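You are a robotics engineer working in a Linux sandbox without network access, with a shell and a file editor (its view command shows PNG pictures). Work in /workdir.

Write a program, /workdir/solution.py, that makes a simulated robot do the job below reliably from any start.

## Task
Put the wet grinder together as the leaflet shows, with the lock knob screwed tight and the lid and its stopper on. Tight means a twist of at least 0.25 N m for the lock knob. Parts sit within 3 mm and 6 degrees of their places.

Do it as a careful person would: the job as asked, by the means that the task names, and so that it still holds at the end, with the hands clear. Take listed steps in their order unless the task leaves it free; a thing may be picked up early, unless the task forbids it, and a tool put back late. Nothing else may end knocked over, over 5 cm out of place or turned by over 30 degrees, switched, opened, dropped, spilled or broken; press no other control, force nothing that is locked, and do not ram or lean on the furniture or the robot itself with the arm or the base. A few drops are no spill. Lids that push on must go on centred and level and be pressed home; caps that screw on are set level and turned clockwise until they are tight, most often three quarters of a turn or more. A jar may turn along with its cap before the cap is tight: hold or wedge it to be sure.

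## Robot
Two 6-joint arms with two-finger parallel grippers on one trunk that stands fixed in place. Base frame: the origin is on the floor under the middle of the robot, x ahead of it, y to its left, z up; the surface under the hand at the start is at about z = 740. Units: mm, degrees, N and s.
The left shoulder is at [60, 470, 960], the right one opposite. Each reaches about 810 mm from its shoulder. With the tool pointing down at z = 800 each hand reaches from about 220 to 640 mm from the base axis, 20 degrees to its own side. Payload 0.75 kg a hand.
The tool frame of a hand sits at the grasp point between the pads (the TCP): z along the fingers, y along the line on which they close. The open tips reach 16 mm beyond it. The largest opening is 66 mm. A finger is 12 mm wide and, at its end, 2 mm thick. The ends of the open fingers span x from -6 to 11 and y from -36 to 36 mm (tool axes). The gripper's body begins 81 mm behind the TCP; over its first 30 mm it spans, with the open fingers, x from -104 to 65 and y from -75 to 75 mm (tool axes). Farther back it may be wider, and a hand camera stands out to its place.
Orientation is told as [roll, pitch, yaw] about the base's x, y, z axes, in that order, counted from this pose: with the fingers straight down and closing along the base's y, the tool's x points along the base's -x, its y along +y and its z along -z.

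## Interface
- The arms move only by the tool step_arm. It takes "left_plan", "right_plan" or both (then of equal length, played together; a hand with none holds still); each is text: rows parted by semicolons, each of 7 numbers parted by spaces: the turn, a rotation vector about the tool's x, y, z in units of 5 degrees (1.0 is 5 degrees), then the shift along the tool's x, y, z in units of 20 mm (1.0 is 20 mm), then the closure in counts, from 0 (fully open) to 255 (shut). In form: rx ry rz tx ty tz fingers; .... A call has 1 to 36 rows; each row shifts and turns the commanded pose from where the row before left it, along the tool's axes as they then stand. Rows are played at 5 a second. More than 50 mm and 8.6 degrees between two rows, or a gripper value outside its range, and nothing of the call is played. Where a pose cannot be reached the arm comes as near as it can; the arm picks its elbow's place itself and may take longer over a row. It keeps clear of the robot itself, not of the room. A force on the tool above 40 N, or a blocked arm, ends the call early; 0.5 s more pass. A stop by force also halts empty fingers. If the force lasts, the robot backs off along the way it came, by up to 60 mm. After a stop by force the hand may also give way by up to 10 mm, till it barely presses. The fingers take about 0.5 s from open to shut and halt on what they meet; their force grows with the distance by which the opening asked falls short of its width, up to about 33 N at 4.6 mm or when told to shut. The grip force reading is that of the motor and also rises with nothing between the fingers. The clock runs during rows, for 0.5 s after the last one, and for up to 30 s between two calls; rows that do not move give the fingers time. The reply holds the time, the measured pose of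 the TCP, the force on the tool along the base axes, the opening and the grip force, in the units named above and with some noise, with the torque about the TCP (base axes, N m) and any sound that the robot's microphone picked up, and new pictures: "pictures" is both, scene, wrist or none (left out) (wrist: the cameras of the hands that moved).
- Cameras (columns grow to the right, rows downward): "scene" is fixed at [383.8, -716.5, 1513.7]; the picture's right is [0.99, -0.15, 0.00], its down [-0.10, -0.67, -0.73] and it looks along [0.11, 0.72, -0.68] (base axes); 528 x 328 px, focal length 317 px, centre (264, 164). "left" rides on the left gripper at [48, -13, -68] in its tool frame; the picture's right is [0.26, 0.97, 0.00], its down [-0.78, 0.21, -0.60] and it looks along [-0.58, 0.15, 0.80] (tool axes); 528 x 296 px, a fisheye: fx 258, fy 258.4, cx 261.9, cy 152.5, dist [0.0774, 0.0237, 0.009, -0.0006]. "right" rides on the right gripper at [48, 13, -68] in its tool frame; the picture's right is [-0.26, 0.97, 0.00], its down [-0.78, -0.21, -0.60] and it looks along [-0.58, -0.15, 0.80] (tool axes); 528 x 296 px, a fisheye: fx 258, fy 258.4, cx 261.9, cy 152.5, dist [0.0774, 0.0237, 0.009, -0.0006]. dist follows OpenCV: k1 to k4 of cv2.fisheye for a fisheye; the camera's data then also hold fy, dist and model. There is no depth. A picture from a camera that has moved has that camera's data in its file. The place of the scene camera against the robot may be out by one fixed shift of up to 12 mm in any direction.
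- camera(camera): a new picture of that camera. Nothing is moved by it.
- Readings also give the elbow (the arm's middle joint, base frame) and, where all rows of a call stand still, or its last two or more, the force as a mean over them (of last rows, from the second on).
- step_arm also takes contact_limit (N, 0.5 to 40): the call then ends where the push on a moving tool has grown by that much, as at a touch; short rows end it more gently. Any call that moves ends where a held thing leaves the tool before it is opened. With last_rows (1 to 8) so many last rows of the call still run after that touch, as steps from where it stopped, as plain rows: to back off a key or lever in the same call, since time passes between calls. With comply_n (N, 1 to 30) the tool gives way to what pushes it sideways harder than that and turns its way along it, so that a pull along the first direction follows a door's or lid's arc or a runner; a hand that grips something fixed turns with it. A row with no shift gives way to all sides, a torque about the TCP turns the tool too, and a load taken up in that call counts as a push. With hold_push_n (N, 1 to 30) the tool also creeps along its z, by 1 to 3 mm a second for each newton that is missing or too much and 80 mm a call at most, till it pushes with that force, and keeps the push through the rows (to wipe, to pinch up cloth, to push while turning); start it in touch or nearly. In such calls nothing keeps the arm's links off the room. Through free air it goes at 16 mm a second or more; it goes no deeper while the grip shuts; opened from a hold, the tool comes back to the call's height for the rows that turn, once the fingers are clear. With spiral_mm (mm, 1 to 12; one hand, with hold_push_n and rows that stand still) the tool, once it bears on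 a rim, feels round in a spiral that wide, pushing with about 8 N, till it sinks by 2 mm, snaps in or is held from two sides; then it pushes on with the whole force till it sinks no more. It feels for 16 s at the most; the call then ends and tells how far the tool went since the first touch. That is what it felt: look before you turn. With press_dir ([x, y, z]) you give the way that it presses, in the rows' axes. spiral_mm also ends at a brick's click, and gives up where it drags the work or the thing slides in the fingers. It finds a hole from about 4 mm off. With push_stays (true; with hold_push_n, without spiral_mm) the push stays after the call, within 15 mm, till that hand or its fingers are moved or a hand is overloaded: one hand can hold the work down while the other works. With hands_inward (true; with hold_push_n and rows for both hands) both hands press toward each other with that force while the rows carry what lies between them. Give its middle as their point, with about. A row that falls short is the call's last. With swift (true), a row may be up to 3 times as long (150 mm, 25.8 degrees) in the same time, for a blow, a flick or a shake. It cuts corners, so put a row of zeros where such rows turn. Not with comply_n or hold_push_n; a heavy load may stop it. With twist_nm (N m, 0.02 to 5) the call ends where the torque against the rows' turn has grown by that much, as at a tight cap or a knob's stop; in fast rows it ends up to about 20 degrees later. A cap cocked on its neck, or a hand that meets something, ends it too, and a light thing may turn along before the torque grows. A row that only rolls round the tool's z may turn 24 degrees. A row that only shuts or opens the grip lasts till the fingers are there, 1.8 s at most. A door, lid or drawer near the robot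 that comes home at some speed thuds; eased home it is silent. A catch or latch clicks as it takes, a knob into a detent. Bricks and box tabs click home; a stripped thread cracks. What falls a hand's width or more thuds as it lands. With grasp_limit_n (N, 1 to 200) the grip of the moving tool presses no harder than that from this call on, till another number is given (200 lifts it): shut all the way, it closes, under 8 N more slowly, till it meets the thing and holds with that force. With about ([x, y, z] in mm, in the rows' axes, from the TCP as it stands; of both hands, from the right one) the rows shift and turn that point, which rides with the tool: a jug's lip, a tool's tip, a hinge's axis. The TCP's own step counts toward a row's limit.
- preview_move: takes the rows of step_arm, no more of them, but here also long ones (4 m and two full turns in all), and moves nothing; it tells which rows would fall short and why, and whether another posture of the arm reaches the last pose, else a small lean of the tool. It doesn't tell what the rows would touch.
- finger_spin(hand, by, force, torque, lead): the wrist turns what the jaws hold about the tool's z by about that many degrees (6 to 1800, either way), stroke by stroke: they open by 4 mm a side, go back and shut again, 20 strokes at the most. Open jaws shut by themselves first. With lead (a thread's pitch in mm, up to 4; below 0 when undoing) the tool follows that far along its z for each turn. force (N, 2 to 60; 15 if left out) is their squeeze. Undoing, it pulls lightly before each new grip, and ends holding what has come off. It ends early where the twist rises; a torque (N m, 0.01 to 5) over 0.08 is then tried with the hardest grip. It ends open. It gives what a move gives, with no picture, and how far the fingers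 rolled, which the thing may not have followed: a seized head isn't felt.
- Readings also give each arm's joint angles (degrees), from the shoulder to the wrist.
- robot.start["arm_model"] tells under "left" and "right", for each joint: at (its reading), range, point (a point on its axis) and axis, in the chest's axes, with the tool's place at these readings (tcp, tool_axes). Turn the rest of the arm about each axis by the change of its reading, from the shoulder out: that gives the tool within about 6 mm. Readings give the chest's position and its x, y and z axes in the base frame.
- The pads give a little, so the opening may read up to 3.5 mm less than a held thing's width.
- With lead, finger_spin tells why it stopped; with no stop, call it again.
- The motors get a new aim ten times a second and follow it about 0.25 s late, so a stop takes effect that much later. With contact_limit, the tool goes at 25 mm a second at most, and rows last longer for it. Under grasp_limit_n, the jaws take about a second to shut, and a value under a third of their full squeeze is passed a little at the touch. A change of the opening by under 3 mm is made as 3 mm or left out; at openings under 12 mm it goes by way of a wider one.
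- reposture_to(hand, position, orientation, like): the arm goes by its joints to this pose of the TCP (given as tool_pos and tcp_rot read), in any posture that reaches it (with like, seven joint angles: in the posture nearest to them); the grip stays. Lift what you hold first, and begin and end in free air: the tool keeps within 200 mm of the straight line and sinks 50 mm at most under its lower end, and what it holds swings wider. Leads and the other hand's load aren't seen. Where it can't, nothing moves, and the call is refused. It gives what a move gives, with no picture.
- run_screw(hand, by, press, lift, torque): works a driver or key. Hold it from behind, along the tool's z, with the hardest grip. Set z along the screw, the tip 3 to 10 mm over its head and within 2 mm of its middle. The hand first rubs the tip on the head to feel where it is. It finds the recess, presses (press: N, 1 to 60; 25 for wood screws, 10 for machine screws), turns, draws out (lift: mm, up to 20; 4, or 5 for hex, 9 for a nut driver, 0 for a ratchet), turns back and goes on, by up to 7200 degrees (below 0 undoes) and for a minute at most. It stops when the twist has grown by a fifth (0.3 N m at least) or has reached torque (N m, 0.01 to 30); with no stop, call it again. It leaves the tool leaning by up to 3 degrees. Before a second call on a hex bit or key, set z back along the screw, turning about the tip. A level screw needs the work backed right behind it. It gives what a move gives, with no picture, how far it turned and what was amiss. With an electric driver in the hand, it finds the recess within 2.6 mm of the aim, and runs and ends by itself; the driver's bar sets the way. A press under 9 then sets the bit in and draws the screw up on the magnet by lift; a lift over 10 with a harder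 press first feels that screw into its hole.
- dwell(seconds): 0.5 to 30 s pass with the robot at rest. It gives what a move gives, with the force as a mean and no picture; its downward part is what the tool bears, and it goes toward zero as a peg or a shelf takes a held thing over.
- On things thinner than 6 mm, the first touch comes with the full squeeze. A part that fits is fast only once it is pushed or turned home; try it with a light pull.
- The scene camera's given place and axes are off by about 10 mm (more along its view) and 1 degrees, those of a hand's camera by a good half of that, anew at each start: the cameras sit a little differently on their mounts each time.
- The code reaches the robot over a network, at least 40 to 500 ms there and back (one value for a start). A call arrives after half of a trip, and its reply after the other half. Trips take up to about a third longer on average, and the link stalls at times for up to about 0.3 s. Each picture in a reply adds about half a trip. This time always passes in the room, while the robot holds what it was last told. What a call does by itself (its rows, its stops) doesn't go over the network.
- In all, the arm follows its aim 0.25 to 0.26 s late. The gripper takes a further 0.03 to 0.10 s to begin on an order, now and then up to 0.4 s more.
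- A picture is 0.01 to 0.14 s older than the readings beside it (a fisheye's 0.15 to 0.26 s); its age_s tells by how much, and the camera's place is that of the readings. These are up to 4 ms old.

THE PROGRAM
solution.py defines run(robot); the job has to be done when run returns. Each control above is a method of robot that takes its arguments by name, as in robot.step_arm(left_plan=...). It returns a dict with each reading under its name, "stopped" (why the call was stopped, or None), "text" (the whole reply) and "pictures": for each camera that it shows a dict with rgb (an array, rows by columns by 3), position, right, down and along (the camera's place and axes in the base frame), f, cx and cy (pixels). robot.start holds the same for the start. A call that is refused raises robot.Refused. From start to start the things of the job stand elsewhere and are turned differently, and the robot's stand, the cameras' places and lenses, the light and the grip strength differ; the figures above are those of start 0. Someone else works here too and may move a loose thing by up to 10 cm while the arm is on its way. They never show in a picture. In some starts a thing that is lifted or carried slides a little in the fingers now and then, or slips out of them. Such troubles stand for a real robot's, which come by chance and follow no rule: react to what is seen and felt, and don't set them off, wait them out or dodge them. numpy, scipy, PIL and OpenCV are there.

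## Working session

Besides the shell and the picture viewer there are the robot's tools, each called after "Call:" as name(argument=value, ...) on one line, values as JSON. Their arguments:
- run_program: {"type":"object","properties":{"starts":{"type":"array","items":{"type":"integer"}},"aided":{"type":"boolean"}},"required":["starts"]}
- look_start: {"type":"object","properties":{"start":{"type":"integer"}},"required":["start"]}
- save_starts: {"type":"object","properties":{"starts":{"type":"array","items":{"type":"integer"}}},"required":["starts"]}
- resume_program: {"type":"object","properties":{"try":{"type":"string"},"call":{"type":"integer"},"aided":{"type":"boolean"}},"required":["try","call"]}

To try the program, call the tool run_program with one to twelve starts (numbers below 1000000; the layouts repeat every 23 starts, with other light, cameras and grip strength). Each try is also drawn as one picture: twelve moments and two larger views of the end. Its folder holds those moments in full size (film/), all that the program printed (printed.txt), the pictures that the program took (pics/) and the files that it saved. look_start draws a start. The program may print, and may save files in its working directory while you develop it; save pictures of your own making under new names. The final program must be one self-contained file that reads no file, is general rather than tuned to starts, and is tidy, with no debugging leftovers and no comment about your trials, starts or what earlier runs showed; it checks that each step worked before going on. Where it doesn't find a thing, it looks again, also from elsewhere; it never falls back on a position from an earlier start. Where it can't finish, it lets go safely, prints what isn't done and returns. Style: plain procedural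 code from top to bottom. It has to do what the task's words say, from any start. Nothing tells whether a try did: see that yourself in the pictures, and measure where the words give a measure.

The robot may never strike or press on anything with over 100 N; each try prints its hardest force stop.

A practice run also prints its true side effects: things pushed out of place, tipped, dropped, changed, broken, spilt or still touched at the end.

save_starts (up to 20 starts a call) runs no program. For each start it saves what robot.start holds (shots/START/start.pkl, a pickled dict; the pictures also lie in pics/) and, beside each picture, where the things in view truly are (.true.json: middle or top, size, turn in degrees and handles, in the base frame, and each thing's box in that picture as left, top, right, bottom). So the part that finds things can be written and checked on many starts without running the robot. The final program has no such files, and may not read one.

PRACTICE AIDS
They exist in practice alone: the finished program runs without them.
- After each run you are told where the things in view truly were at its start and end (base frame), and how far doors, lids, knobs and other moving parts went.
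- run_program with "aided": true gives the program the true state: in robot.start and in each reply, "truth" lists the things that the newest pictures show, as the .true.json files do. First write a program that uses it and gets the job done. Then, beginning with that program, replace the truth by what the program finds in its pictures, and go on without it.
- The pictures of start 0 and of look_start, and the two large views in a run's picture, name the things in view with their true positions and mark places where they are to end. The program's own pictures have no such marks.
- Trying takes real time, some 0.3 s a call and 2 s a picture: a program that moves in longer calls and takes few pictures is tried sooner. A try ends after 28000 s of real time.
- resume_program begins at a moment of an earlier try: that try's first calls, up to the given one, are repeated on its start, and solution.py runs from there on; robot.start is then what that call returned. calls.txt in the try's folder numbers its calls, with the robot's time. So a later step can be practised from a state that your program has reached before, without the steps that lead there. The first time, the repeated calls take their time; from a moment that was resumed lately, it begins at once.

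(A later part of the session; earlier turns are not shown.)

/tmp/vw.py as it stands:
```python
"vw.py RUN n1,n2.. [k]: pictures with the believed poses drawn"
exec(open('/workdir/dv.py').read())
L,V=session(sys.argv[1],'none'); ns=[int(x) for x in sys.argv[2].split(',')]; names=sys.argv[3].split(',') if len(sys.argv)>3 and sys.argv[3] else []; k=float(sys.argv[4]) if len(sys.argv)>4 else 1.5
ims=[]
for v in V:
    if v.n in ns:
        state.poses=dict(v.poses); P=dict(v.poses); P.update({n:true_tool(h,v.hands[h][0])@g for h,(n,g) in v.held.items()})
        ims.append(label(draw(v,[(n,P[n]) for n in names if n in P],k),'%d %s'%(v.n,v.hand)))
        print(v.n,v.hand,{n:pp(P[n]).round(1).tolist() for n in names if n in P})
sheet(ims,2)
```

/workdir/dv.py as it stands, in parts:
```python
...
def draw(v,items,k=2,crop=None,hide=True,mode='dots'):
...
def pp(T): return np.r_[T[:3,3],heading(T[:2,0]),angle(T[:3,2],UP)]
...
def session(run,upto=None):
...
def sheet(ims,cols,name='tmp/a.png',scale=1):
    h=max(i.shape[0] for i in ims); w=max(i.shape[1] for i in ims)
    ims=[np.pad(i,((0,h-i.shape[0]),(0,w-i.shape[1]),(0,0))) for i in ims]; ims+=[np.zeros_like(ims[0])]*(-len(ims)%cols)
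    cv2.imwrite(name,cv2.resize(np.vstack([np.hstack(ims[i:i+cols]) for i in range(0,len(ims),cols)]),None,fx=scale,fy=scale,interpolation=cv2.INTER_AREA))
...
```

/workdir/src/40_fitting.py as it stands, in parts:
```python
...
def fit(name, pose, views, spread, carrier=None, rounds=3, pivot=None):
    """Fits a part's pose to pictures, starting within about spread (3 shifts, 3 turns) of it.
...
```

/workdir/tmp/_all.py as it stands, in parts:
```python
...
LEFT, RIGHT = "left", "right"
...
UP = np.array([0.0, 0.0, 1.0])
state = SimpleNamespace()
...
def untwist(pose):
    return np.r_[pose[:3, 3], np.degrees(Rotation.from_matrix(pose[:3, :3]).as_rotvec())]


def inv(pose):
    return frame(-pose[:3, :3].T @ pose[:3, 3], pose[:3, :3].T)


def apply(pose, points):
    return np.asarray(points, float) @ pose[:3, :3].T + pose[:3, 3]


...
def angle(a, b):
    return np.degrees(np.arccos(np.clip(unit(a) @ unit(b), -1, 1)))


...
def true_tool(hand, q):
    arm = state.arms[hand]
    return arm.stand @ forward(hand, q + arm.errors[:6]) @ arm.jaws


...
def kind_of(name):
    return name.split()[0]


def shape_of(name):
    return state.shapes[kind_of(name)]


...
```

```bash
cd /workdir && cat > /tmp/t3.py <<'E'
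exec(open('/workdir/dv.py').read())
L,V=session('031_start42','none')
W=[v for v in V if 995<v.n<=1007]; state.poses=dict(W[-1].poses); state.held=dict(W[-1].held); name,g=W[-1].held[LEFT]
T=true_tool(LEFT,W[-1].q); ims=[]
for sp in ((5,1,5,2,7,2),(1,.5,1,1,1.5,1),(2,1,2,3,3,2)):
    G,q=fit(name,g,W,sp,LEFT,pivot=inv(g)[:3,3]); print(sp,'%.2f'%q,pp(T@G),untwist(T@G@inv(T@g))[3:].round(1),['%.2f'%fit(name,G,[v],(.1,)*6,LEFT,rounds=1)[1] for v in W])
    if len(ims)<6: ims+=[draw(v,[(name,T@G)],1.1) for v in W]
print(pp(T@g))
sheet(ims,3)
E
OMP_NUM_THREADS=1 python3 /tmp/t3.py
```

```text
(5, 1, 5, 2, 7, 2) 0.35 [ 456.45  152.36 1022.58  -39.71    3.63] [ 2.1 -2.5 -0. ] ['0.34', '0.37', '0.33']
(1, 0.5, 1, 1, 1.5, 1) 0.35 [ 451.04  149.92 1024.56  -39.78    1.93] [ 0.3  0.1 -0. ] ['0.21', '0.21', '0.65']
(2, 1, 2, 3, 3, 2) 0.37 [ 455.52  151.   1023.29  -39.1     3.54] [ 2.  -2.5  0.6] ['0.35', '0.39', '0.37']
[ 451.41  149.36 1028.04  -39.74    1.64]
```

View /workdir/tmp/a.png

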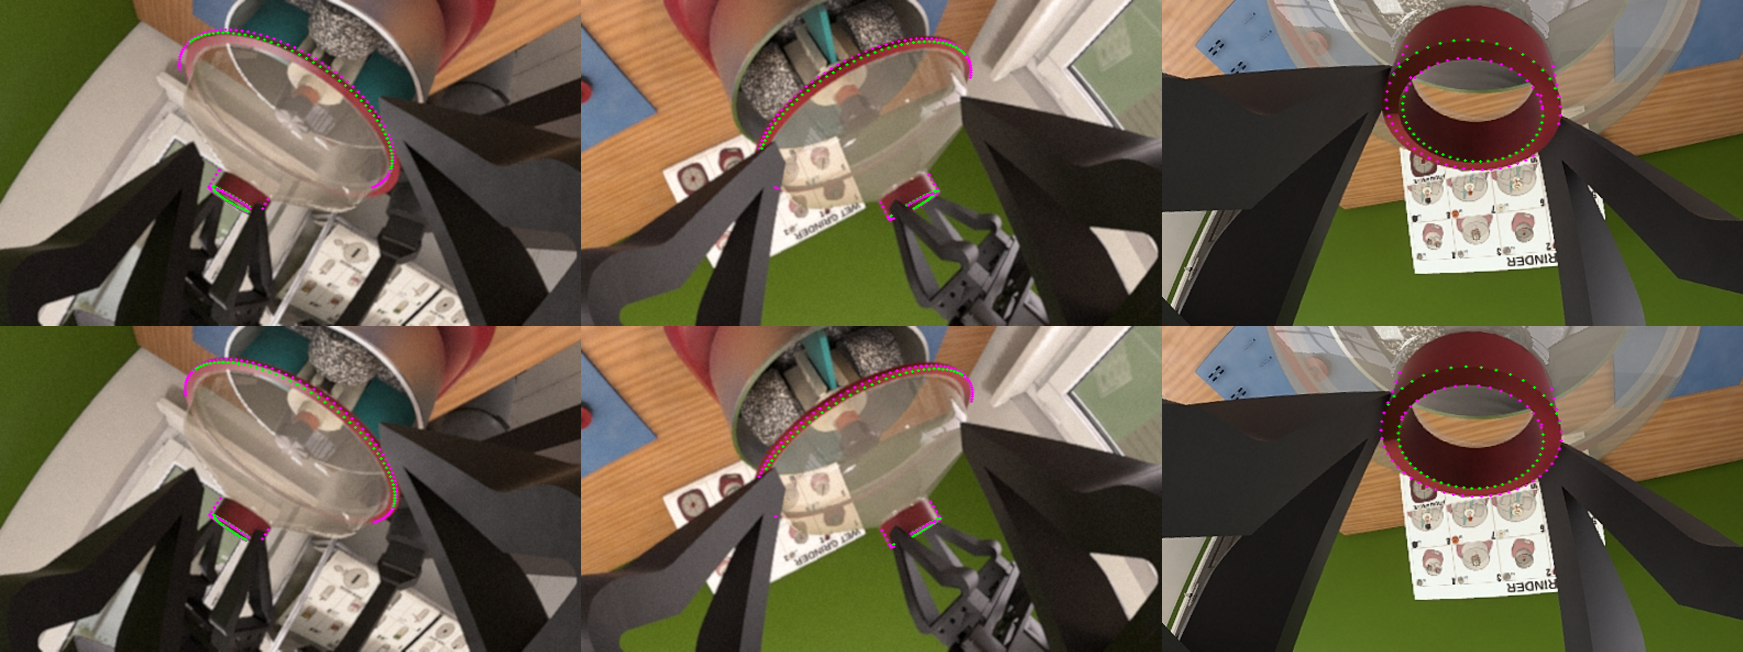

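```bash
cd /workdir && cat > /tmp/t_seat.py <<'E'
"check_seat pictures: tight and wide fits"
exec(open('/workdir/dv.py').read())
import re
for run in sys.argv[1:]:
    L,V=session(run,'none'); print('==',run)
    for l in open(f'runs/{run}/printed.txt'):
        m=re.match(r'\s*\[(\d+)\] fit (.*) in check_seat',l)
        if not m: continue
        n,name=int(m[1]),m[2]; v=[v for v in V if v.n==n][0]; state.poses=dict(v.poses); seat=state.poses[name]; o=''
        for sp in ((1.5,1.5,1.5,1,1,2),(3,3,6,2,2,3)):
            P,q=fit(name,seat,[v],sp); c=shape_of(name).middle; o+=' | %.2f %s'%(q,np.r_[apply(P,c)-apply(seat,c),angle(P[:3,2],UP)].round(1))
        print('%-9s'%name,o,flush=True)
E
export OMP_NUM_THREADS=1; (python3 /tmp/t_seat.py 031_start35 031_start37 031_start40 030_start22 030_start44 > /tmp/p1.txt & python3 /tmp/t_seat.py 031_start41 031_start42 031_start43 030_start38 030_start39 > /tmp/p2.txt; wait); cat /tmp/p1.txt /tmp/p2.txt | grep -v == | sort -s -k1,1
```

```text
drum       | 0.54 [ 0.4 -0.6  0.3  0.2] | 0.54 [ 0.4 -0.6  0.3  0.2]
drum       | 0.56 [1.2 0.  0.1 0.2] | 0.57 [1.3 0.  0.1 0.2]
drum       | 0.53 [0.7 1.2 0.8 0.2] | 0.53 [0.7 1.2 0.8 0.2]
drum       | 0.59 [-0.1  0.1  1.2  0.2] | 0.59 [-0.2  0.1  1.2  0.2]
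drum       | 0.63 [-1.2  0.2  0.5  0.3] | 0.63 [-0.4 -0.5  0.5  0.3]
drum       | 0.63 [ 0.6 -0.5  0.7  0.2] | 0.63 [ 0.6 -0.5  0.7  0.2]
drum       | 0.59 [ 1.1 -0.4  1.2  0.2] | 0.59 [ 0.7 -0.3  1.2  0.1]
drum       | 0.53 [ 0.5 -0.2  0.1  0.2] | 0.50 [ 1.3 -1.1  0.2  0.2]
drum       | 0.59 [0.4 0.9 0.8 0.1] | 0.58 [0.3 0.9 0.9 0.1]
drum       | 0.58 [ 0.4 -1.   0.2  0.4] | 0.57 [ 0.4 -1.1  0.2  0.4]
holder     | 0.46 [0.1 0.4 1.1 0.3] | 0.47 [0.  0.6 1.2 0.3]
holder     | 0.42 [ 0.1 -0.9  0.5  0.2] | 0.43 [ 0.1 -1.   0.6  0.3]
holder     | 0.43 [0.6 1.  1.4 0.1] | 0.43 [0.7 1.2 1.7 0.1]
holder     | 0.42 [-0.  -0.6  1.6  0.4] | 0.43 [ 0.  -0.9  2.1  0.8]
holder     | 0.38 [-0.1 -0.6  0.9  0.4] | 0.39 [-0.  -0.6  1.2  0.4]
holder     | 0.42 [ 0.1 -0.2  0.7  0.1] | 0.42 [ 0.  -0.2  0.9  0.2]
holder     | 0.48 [ 0.8 -0.2  1.4  0.3] | 0.49 [ 0.8 -0.1  1.5  0.4]
holder     | 0.45 [-0.1 -0.4  0.9  0.2] | 0.45 [-0.  -0.3  1.   0.3]
holder     | 0.42 [0.6 0.1 0.9 0.2] | 0.42 [0.6 0.1 1.  0.3]
holder     | 0.39 [ 0.1 -0.3  0.4  0.2] | 0.39 [ 0.1 -0.3  0.5  0.2]
lid        | 0.80 [-0.6  0.2  0.6  0.2] | 0.81 [-0.7  0.3  0.7  0.3]
lid        | 0.78 [ 0.2 -0.7  0.3  0.2] | 0.78 [ 0.3 -0.9  0.2  0.2]
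lid        | 0.78 [0.5 1.9 0.8 0.6] | 0.78 [0.4 2.1 1.  0.4]
lid        | 0.80 [ 0.6 -0.7  1.3  0.1] | 0.81 [ 0.6 -0.8  1.4  0.1]
lid        | 0.80 [1.5 0.7 0.9 0.3] | 0.81 [1.7 0.6 0.8 0.3]
lid        | 0.66 [ 0.6 -3.7  5.1  0.2] | 0.77 [ 0.2 -4.5  5.6  1.3]
lid        | 0.79 [ 1.4 -0.1  0.5  0.4] | 0.79 [ 1.7 -0.2  0.5  0.2]
lid        | 0.76 [0.8 0.5 1.1 0.2] | 0.77 [0.9 0.5 1.1 0.1]
lid        | 0.78 [1.5 0.1 0.5 0.4] | 0.80 [1.8 0.1 0.3 0.1]
plate      | 0.53 [-1.3  1.1  0.8  0.2] | 0.54 [-1.5  1.2  1.3  0.4]
plate      | 0.46 [-0.4 -0.3  0.9  0.1] | 0.46 [-0.4 -0.2  1.1  0.1]
plate      | 0.50 [-0.1  1.   1.2  0.4] | 0.51 [-0.2  1.1  1.5  0.7]
plate      | 0.53 [-1.   0.8  1.   0.4] | 0.54 [-1.1  0.9  1.3  0.4]
plate      | 0.48 [-0.9  1.   0.7  0.1] | 0.50 [-1.   1.2  0.9  0.4]
plate      | 0.50 [-1.   0.2  0.7  0.1] | 0.51 [-1.1  0.3  1.1  0.1]
plate      | 0.56 [ 0.9 -0.1  1.2  0.1] | 0.56 [ 0.9 -0.1  1.4  0.2]
plate      | 0.60 [-0.4  0.5  0.5  0.3] | 0.60 [-0.4  0.6  0.6  0.3]
plate      | 0.53 [-0.2 -0.1  1.   0.2] | 0.54 [-0.3 -0.1  1.4  0.2]
plate      | 0.45 [-0.3  1.3  0.7  0. ] | 0.46 [-0.3  1.3  1.   0.1]
ring       | 0.66 [-0.3  1.1 -0.3  0.1] | 0.68 [-0.2  1.  -0.6  0.4]
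ring       | 0.26 [ 0.1  0.1 -0.4  0.2] | 0.28 [ 0.4 -0.2 -1.5  0.2]
ring       | 0.63 [ 1.2 -0.6 -0.2  0.1] | 0.68 [ 1.6 -0.8 -1.1  0.4]
ring       | 0.61 [-0.1 -0.2 -0.   0.2] | 0.61 [-0.1 -0.2 -0.   0.4]
ring       | 0.43 [ 0.5  0.  -0.1  0.3] | 0.47 [ 0.7 -0.2 -0.6  0.2]
ring       | 0.33 [0.  0.6 0.  0.1] | 0.33 [-0.   0.7  0.2  0.2]
ring       | 0.71 [ 0.9 -0.1  0.5  0.1] | 0.72 [ 0.8 -0.1  0.8  0.2]
ring       | 0.72 [ 1.2 -0.  -0.1  0.1] | 0.73 [ 1.4 -0.2 -0.6  0.2]
ring       | 0.64 [-0.2  0.2 -0.1  0.1] | 0.65 [-0.1  0.2 -0.3  0.1]
ring       | 0.39 [-0.5 -0.1 -0.3  0.1] | 0.40 [-0.3 -0.5 -1.   0.3]
roller 1   | 0.08 [0.7 0.1 0.5 0.2] | 0.09 [0.1 1.1 3.1 0.1]
roller 2   | 0.11 [ 1.   0.7  0.  11.9] | 0.13 [ 1.7  1.3  1.9 11.9]
roller 1   | 0.21 [-0.9  0.4  0.1 11.8] | 0.22 [-1.   0.4  0.  11.8]
roller 2   | 0.17 [-0.1 -0.6 -0.   0.2] | 0.19 [ 0.2 -1.1  0.9  0.6]
roller 1   | 0.09 [-0.2 -0.1 -0.1  0.2] | 0.09 [-0.5 -0.1 -0.5  0.2]
roller 2   | 0.09 [-0.   0.2  0.2  0.2] | 0.10 [-0.5  0.5  0.6  0.3]
roller 1   | 0.17 [-0.3 -1.2 -0.5  0.2] | 0.18 [ 0.4  0.3 -7.   0.3]
roller 2   | 0.18 [ 0.3 -0.4  0.5 11.9] | 0.18 [ 0.8 -0.3  1.6 11.9]
roller 1   | 0.18 [ 0.5 -0.1  0.3  0.4] | 0.16 [ 2.1  2.  -4.6  0.7]
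roller 2   | 0.15 [ 1.9 -0.5 -0.  11.8] | 0.18 [ 2.9 -0.4  0.8 11.8]
roller 1   | 0.14 [ 0.6 -2.   0.1  0.5] | 0.16 [ 1.2 -2.2  0.1  0.4]
roller 2   | 0.16 [-1.1  1.1 -0.6  0.3] | 0.20 [-2.8  1.5 -1.5  0.2]
roller 1   | 0.13 [1.7 0.4 0.9 0.3] | 0.17 [2.2 0.2 1.8 0.2]
roller 2   | 0.10 [ 0.6  0.1 -0.  11.9] | 0.12 [ 2.7  0.5  0.4 11.9]
roller 1   | 0.11 [ 0.1 -0.5  0.   0.3] | 0.11 [-0.2 -1.3 -5.6  0.2]
roller 2   | 0.15 [-0.5  0.6 -0.1  0.3] | 0.13 [-3.1  1.3 -4.9  0.3]
roller 1   | 0.05 [-0.1  0.6  0.1  0.1] | 0.06 [0.8 1.  0.5 0.1]
roller 2   | 0.08 [-0.2  0.4 -0.2 11.9] | 0.09 [ 0.8 -2.1 -5.5 11.9]
roller 1   | 0.05 [ 0.2 -0.2  0.3  0.3] | 0.07 [-1.4 -1.5  0.6  0.5]
roller 2   | 0.11 [ 0.2 -0.2 -0.2  0.2] | 0.07 [-2.1  0.6 -5.1  0.2]
stopper    | 0.61 [-0.7  0.6 -0.4  0.5] | 0.63 [-0.8  0.7 -0.2  0.8]
stopper    | 0.55 [ 0.8 -1.7  0.4  0.6] | 0.56 [ 1.  -1.9  0.1  0.8]
stopper    | 0.50 [-0.   2.4 -0.2  0.4] | 0.51 [-0.2  2.5  0.2  0.8]
stopper    | 0.50 [ 0.  -0.6  0.6  0.4] | 0.51 [-0.1 -0.5  1.   0.8]
stopper    | 0.60 [1.8 0.8 0.7 0.6] | 0.61 [1.9 0.7 0.7 1.1]
stopper    | 0.39 [ 1.  -2.7  2.5  0.4] | 0.54 [-0.4 -1.8  5.1  1.9]
stopper    | 0.51 [ 0.7 -0.6  0.2  0.6] | 0.52 [ 0.8 -0.7  0.2  1. ]
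stopper    | 0.54 [ 1.2 -0.   0.6  0.5] | 0.55 [ 1.1 -0.   0.7  1. ]
stopper    | 0.52 [ 0.8  0.7 -0.1  0.5] | 0.53 [ 0.9  0.7 -0.3  0.8]
wiper 1    | 0.40 [ 0.2  0.6 -0.1  0.2] | 0.63 [-0.   2.9 -0.4  3.4]
wiper 2    | 0.48 [ 1.8 -1.4 -0.3  0.5] | 0.58 [ 2.2 -4.1 -0.3  4.1]
wiper 1    | 0.41 [-0.9 -0.7 -0.3  0.4] | 0.59 [ 1.9 -1.2 -0.8  4.1]
wiper 2    | 0.42 [-1.1 -0.5 -0.3  0.3] | 0.53 [-3.   3.3  6.4  4.3]
wiper 2    | 0.44 [ 0.2 -0.1 -0.6  0.7] | 0.57 [-2.   0.2 -0.8  4.2]
wiper 1    | 0.48 [-0.8 -0.6 -0.2  0.2] | 0.60 [-0.4  1.8  0.1  3.9]
wiper 2    | 0.59 [ 1.4 -1.2 -0.2  0.5] | 0.59 [ 1.6 -1.2 -0.1  0.5]
wiper 1    | 0.63 [0.3 0.5 0.2 2.5] | 0.67 [0.2 0.5 0.3 2.6]
wiper 2    | 0.66 [0.7 2.3 0.1 0.6] | 0.66 [0.8 2.4 0.2 0.6]
wiper 1    | 0.61 [-1.5  1.1 -0.5  3.5] | 0.58 [-1.6  1.1 -0.8  3.6]
wiper 2    | 0.62 [-0.4 -0.2 -0.2  2.6] | 0.66 [-0.  -0.1 -0.5  2.9]
wiper 1    | 0.48 [-0.9 -0.6 -0.6  0.2] | 0.63 [-0.6  2.9 -0.8  5.6]
wiper 2    | 0.41 [ 0.7 -0.2 -0.4  0.2] | 0.54 [ 0.3 -3.9 -0.4  5.6]
wiper 1    | 0.48 [0.  1.1 0.2 0.2] | 0.49 [-0.1  1.1  0.5  0.3]
wiper 2    | 0.47 [ 1.9 -1.4 -0.5  0.5] | 0.48 [ 1.8 -1.6 -1.3  0.3]
wiper 1    | 0.57 [-0.7 -1.7 -0.6  0.2] | 0.58 [-0.6 -1.7 -0.9  0.2]
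wiper 2    | 0.63 [ 1.5 -2.1 -0.3  0.5] | 0.66 [ 1.7 -2.1 -0.1  0.4]
wiper 1    | 0.44 [-1.1 -0.7 -0.8  0.1] | 0.63 [-2.   2.1 -0.8  4.7]
wiper 2    | 0.48 [ 3.  -1.1 -0.4  0.6] | 0.48 [ 3.1 -1.1 -0.4  0.5]
wiper 1    | 0.34 [-0.7  0.3 -0.8  0.3] | 0.43 [ 1.8 -0.1 -1.5  3.8]
wiper 2    | 0.44 [-1.8 -1.7 -1.2  0.3] | 0.46 [-1.9 -1.6 -1.5  0.3]
```

```bash
cd /workdir && grep -n "roller\|wiper . on\|plate on" runs/031_start35/printed.txt | grep "check_seat\|==\|on: " | cut -c1-150;  grep -n "on: height\| at 50" runs/031_start35/printed.txt | cut -c1-150; N=$(grep "check_seat" runs/031_start35/printed.txt | grep "roller\|wiper\|plate\|ring" | sed 's/.*\[\([0-9]*\)\] fit.*/\1/' | paste -sd,); OMP_NUM_THREADS=1 python3 /tmp/vw.py 031_start35 $N 'roller 1,roller 2' 1.6 | cut -c1-150
```

```text
67:== roller 1 held: call 316 t 453 cpu 69 wall 884
76:== roller 1 lined up: call 328 t 477 cpu 73 wall 931
79:   [347] fit roller 1 in check_seat by l: 0.09 d [0.5 0.2 2.1 0.1 0.  0.1]
80:== roller 1 on: call 347 t 496 cpu 74 wall 964
90:== roller 2 held: call 390 t 558 cpu 76 wall 1054
99:== roller 2 lined up: call 405 t 588 cpu 81 wall 1109
102:   [425] fit roller 2 in check_seat by l: 0.12 d [1.5 1.  1.2 0.1 0.  0. ]
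103:== roller 2 on: call 425 t 608 cpu 81 wall 1160
126:== wiper 1 on: call 512 t 727 cpu 88 wall 1381
149:== wiper 2 on: call 603 t 848 cpu 96 wall 1607
172:== plate on: call 695 t 974 cpu 104 wall 1827
30:   [165] on: height 0.9 push 5.5 [-1.29  1.42 -0.86  0.37 -0.12  0.17]
55:   [273] on: height 1.1 push 6.1 [-1.23  1.34 -1.12 -0.04  0.53 -0.13]
77:   [334] at 50 aside [0. 0.] miss [ 0.   0.  -1.5 -1.  -1.2  0. ] short 0.0 push 0.4
78:   [342] on: height 21.0 push -0.7 [ -0.92   1.19 -21.6   -0.22  -0.52  -0.12]
100:   [412] at 50 aside [0. 0.] miss [-0.1 -0.2  0.2 -0.5 -0.9  0.1] short 0.0 push -1.0
101:   [420] on: height 21.0 push -1.3 [ -0.43  -1.14 -19.89   0.    -0.31  -0.2 ]
124:   [507] on: height 0.8 push 5.2 [ 0.44  1.42 -0.83  0.28  0.49  0.02]
147:   [598] on: height -1.9 push 6.6 [-1.05  0.51  1.88  0.34  0.26  0.05]
170:   [690] on: height 3.0 push -0.9 [ 0.25 -0.14 -3.18  0.06 -0.68  0.14]
200:   [794] on: height 3.0 push -1.2 [-1.2   0.19 -4.1  -0.17 -0.38 -0.11]
223:   [874] on: height 6.9 push 5.6 [-0.5   0.47 -6.9  -0.15 -0.17  0.04]
267:   [1019] on: height 0.7 push 5.1 [-0.56  0.42 -0.74 -1.15  0.55  0.04]
290:   [1102] on: height 0.2 push 5.2 [-0.85  0.32 -0.22  0.2   0.38  0.01]
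347 left {'roller 1': [420.5, 47.2, 927.2, 96.5, 0.2], 'roller 2': [409.6, -146.6, 782.2, 89.8, 0.0]}
425 left {'roller 1': [420.5, 47.2, 927.2, 96.5, 0.2], 'roller 2': [407.1, 164.5, 927.4, -83.5, 11.9]}
512 left {'roller 1': [420.5, 47.2, 927.2, 96.5, 0.2], 'roller 2': [407.1, 164.5, 927.4, -83.5, 11.9]}
603 left {'roller 1': [420.5, 47.2, 927.2, 96.5, 0.2], 'roller 2': [407.1, 164.5, 927.4, -83.5, 11.9]}
695 left {'roller 1': [420.5, 47.2, 927.2, 96.5, 0.2], 'roller 2': [407.1, 164.5, 927.4, -83.5, 11.9]}
799 left {'roller 1': [420.5, 47.2, 927.2, 96.5, 0.2], 'roller 2': [407.1, 164.5, 927.4, -83.5, 11.9]}
```

View /workdir/tmp/a.png

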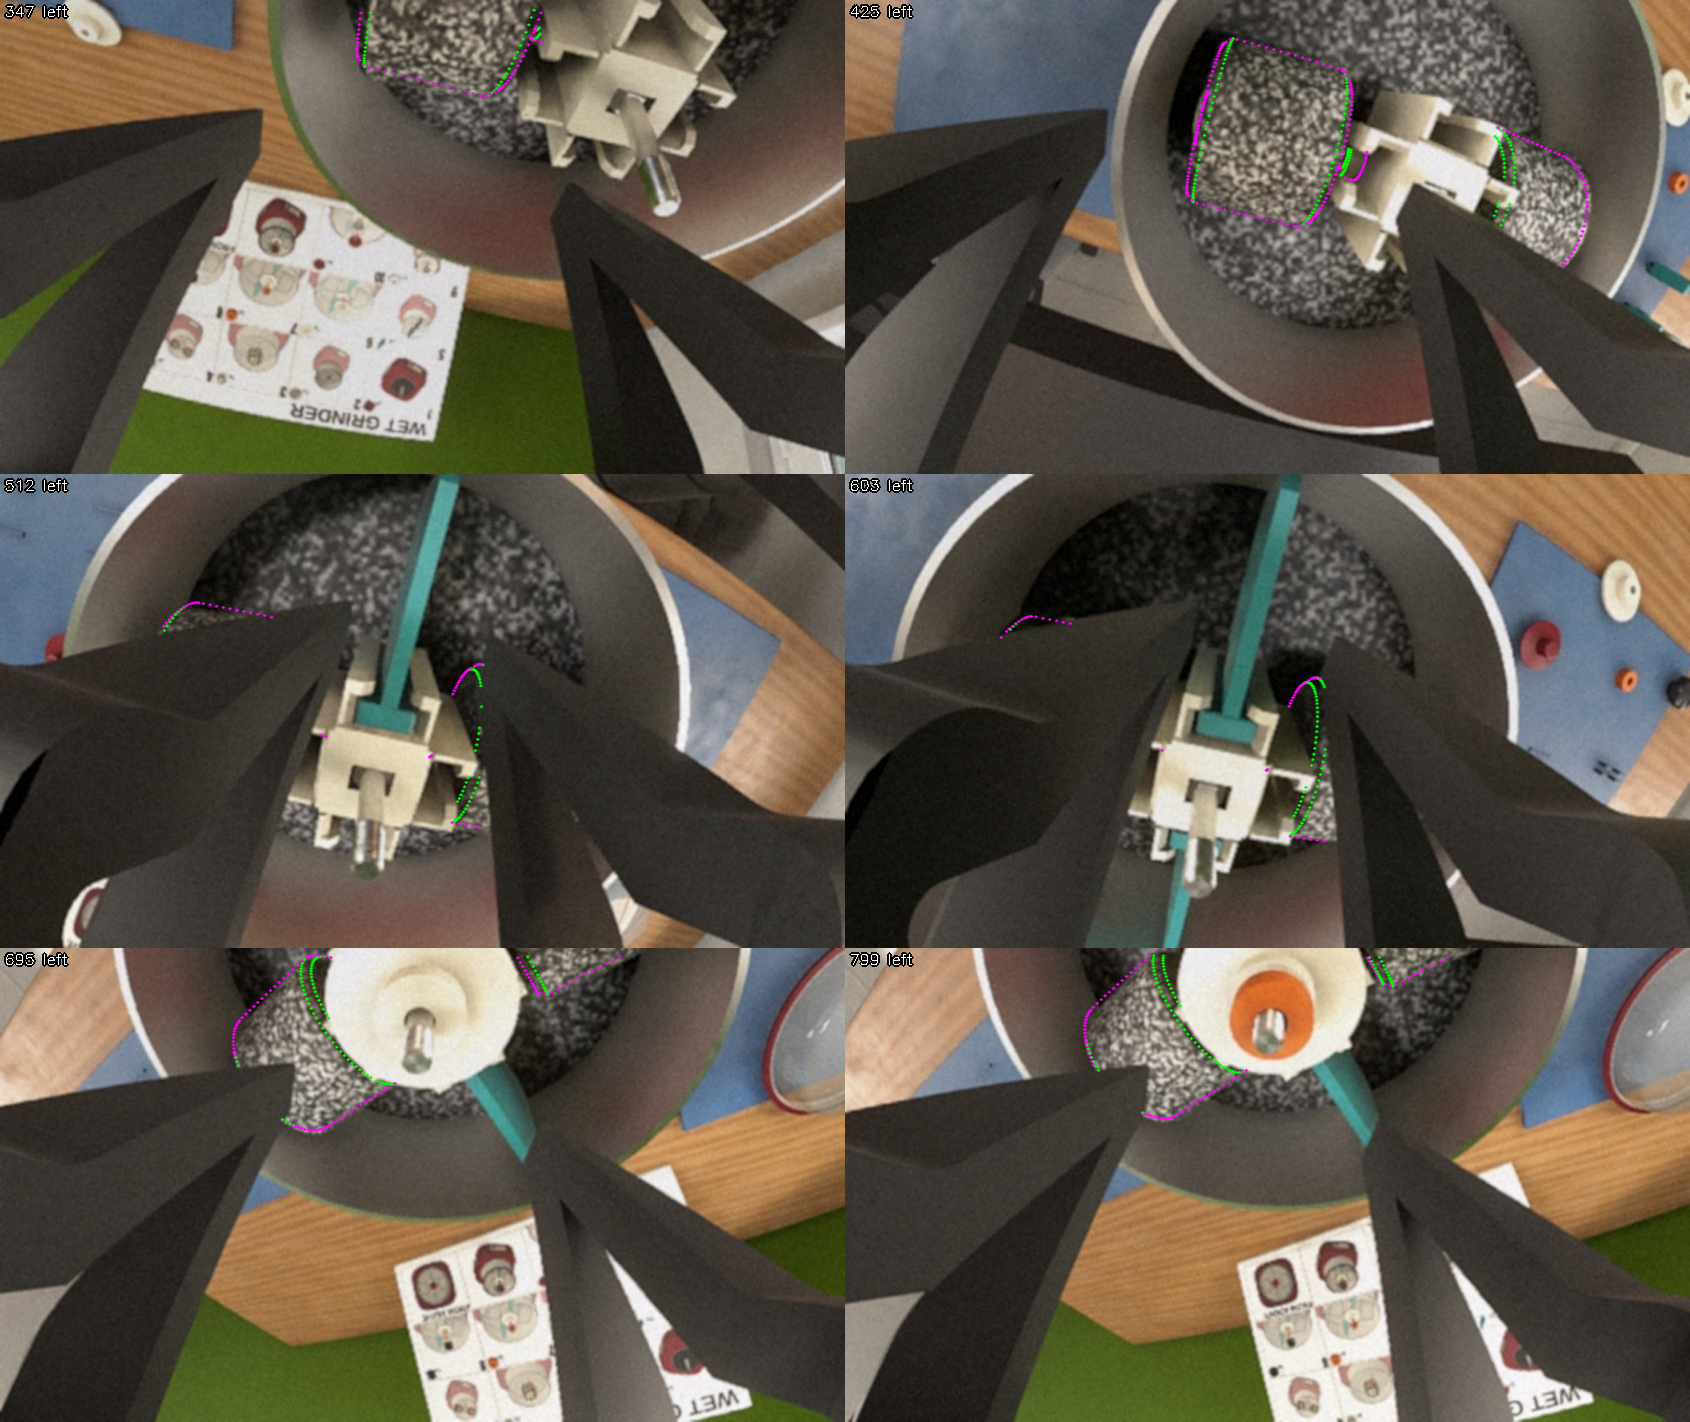

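```bash
cd /workdir && cat > /tmp/t_line.py <<'E'
"line-up pictures: compare grasp hypotheses"
exec(open('/workdir/dv.py').read())
import re
for run in sys.argv[1:]:
    L,V=session(run,'none')
    for l in open(f'runs/{run}/printed.txt'):
        m=re.match(r'\s*\[(\d+)\] fit (.*) in measure_grasp by rrl',l)
        if not m: continue
        n,name=int(m[1]),m[2]; W=[v for v in V if v.n<=n][-3:]; state.poses=dict(W[-1].poses); g=W[-1].held[LEFT][1]; T=true_tool(LEFT,W[-1].q); c=shape_of(name).middle
        pv=inv(g)[:3,3]; F=lambda g,v,s: fit(name,g,v,s,LEFT,pivot=pv)[0]
        own=g if kind_of(name)=='wiper' else F(g,W[2:],(3,1,3,2,5,2))
        H=[F(g,W,(5,1,5,2,7,2)),F(own,W,(1,.5,1,1,1.5,1))]
        sc=[[fit(name,T@G,[v],(2.5,2.5,2.5,0,0,0))[1] for v in W] for G in H]
        d=np.r_[apply(T@H[0],c)-apply(T@H[1],c),untwist(T@H[0]@inv(T@H[1]))[3:]]
        print('%-9s'%name,run[-2:],np.round(sc[0],2),np.round(sc[1],2),'%+.2f'%(np.mean(sc[0])-np.mean(sc[1])),d.round(1),flush=True)
E
export OMP_NUM_THREADS=1; (python3 /tmp/t_line.py 031_start35 031_start37 031_start40 030_start22 030_start44 > /tmp/p1.txt & python3 /tmp/t_line.py 031_start41 031_start42 031_start43 030_start38 030_start39 > /tmp/p2.txt; wait); cat /tmp/p1.txt /tmp/p2.txt | sort -s -k1,1 > /tmp/p3.txt; wc -l /tmp/p3.txt; python3 - <<'E'
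import re,numpy as np
for l in open('/tmp/p3.txt'):
    d=np.array(l[l.rindex('[')+1:l.rindex(']')].split(),float)
    if np.abs(d).max()>1.2: print(l.rstrip())
E
```

```text
114 /tmp/p3.txt
drum      35 [0.58 0.51 0.45] [0.63 0.53 0.39] -0.00 [-1.9  1.1 -0.2 -0.2 -0.1  0. ]
drum      22 [0.45 0.49 0.5 ] [0.44 0.47 0.48] +0.01 [ 1.1 -1.3 -0.5  0.1 -0.4  0.4]
drum      44 [0.47 0.49 0.46] [0.52 0.47 0.5 ] -0.02 [ 3.6 -2.2  0.4  0.4  0.2 -0.2]
drum      44 [0.56 0.49 0.44] [0.55 0.46 0.45] +0.01 [ 2.1 -1.2  0.1  0.1 -0.   0.3]
drum      41 [0.52 0.51 0.49] [0.49 0.51 0.51] +0.00 [ 1.4 -0.4  0.3  0.1  0.2  0. ]
drum      42 [0.5  0.38 0.49] [0.5  0.37 0.47] +0.01 [ 1.9 -0.3  0.2  0.3 -0.  -0.3]
knob      41 [0.36 0.42 0.41] [0.35 0.44 0.41] +0.00 [ 0.2 -0.  -0.3  0.1 -1.8 -0.2]
lid       40 [0.35 0.47 0.44] [0.48 0.59 0.58] -0.13 [ 2.3 -0.  -1.2  1.4 -2.3 -0.3]
lid       42 [0.38 0.41 0.41] [0.5  0.55 0.67] -0.18 [ 3.2  1.2 -1.9  1.8 -2.5  0.1]
roller 2  44 [0.22 0.3  0.25] [0.22 0.29 0.24] +0.00 [ 0.7 -0.4  1.3  0.2 -0.7 -0.1]
roller 2  44 [0.2  0.28 0.22] [0.2  0.28 0.22] +0.00 [ 0.4 -0.6  0.9 -0.6 -1.5  0. ]
roller 2  43 [0.23 0.34 0.24] [0.23 0.34 0.24] +0.00 [-0.   0.   0.1 -0.1 -1.6  0. ]
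wiper 1   37 [0.26 0.57 0.34] [0.25 0.53 0.33] +0.02 [-0.2  0.2  1.6 -1.1  0.1  0.1]
wiper 2   37 [0.29 0.3  0.33] [0.25 0.19 0.15] +0.11 [-1.4  4.8 -7.3 -0.1  0.9 -0.9]
wiper 2   40 [0.6  0.41 0.69] [0.49 0.31 0.64] +0.09 [-0.6 -0.5 -5.8  0.3 -1.1 -0.1]
wiper 1   22 [0.39 0.5  0.46] [0.29 0.21 0.59] +0.09 [-0.1 -3.  -0.6 -4.8  0.2  0.2]
wiper 1   44 [0.17 0.71 0.57] [0.1  0.58 0.33] +0.15 [-2.7 -1.7  4.9 -2.2  2.   0.6]
wiper 1   38 [0.63 0.54 0.57] [0.16 0.51 0.4 ] +0.22 [-3.6 -0.8 -6.4 -3.8  9.4  0.1]
wiper 1   39 [0.22 0.38 0.21] [0.18 0.37 0.18] +0.03 [ 0.5  0.4 -4.6  0.4  0.2 -0.8]
```

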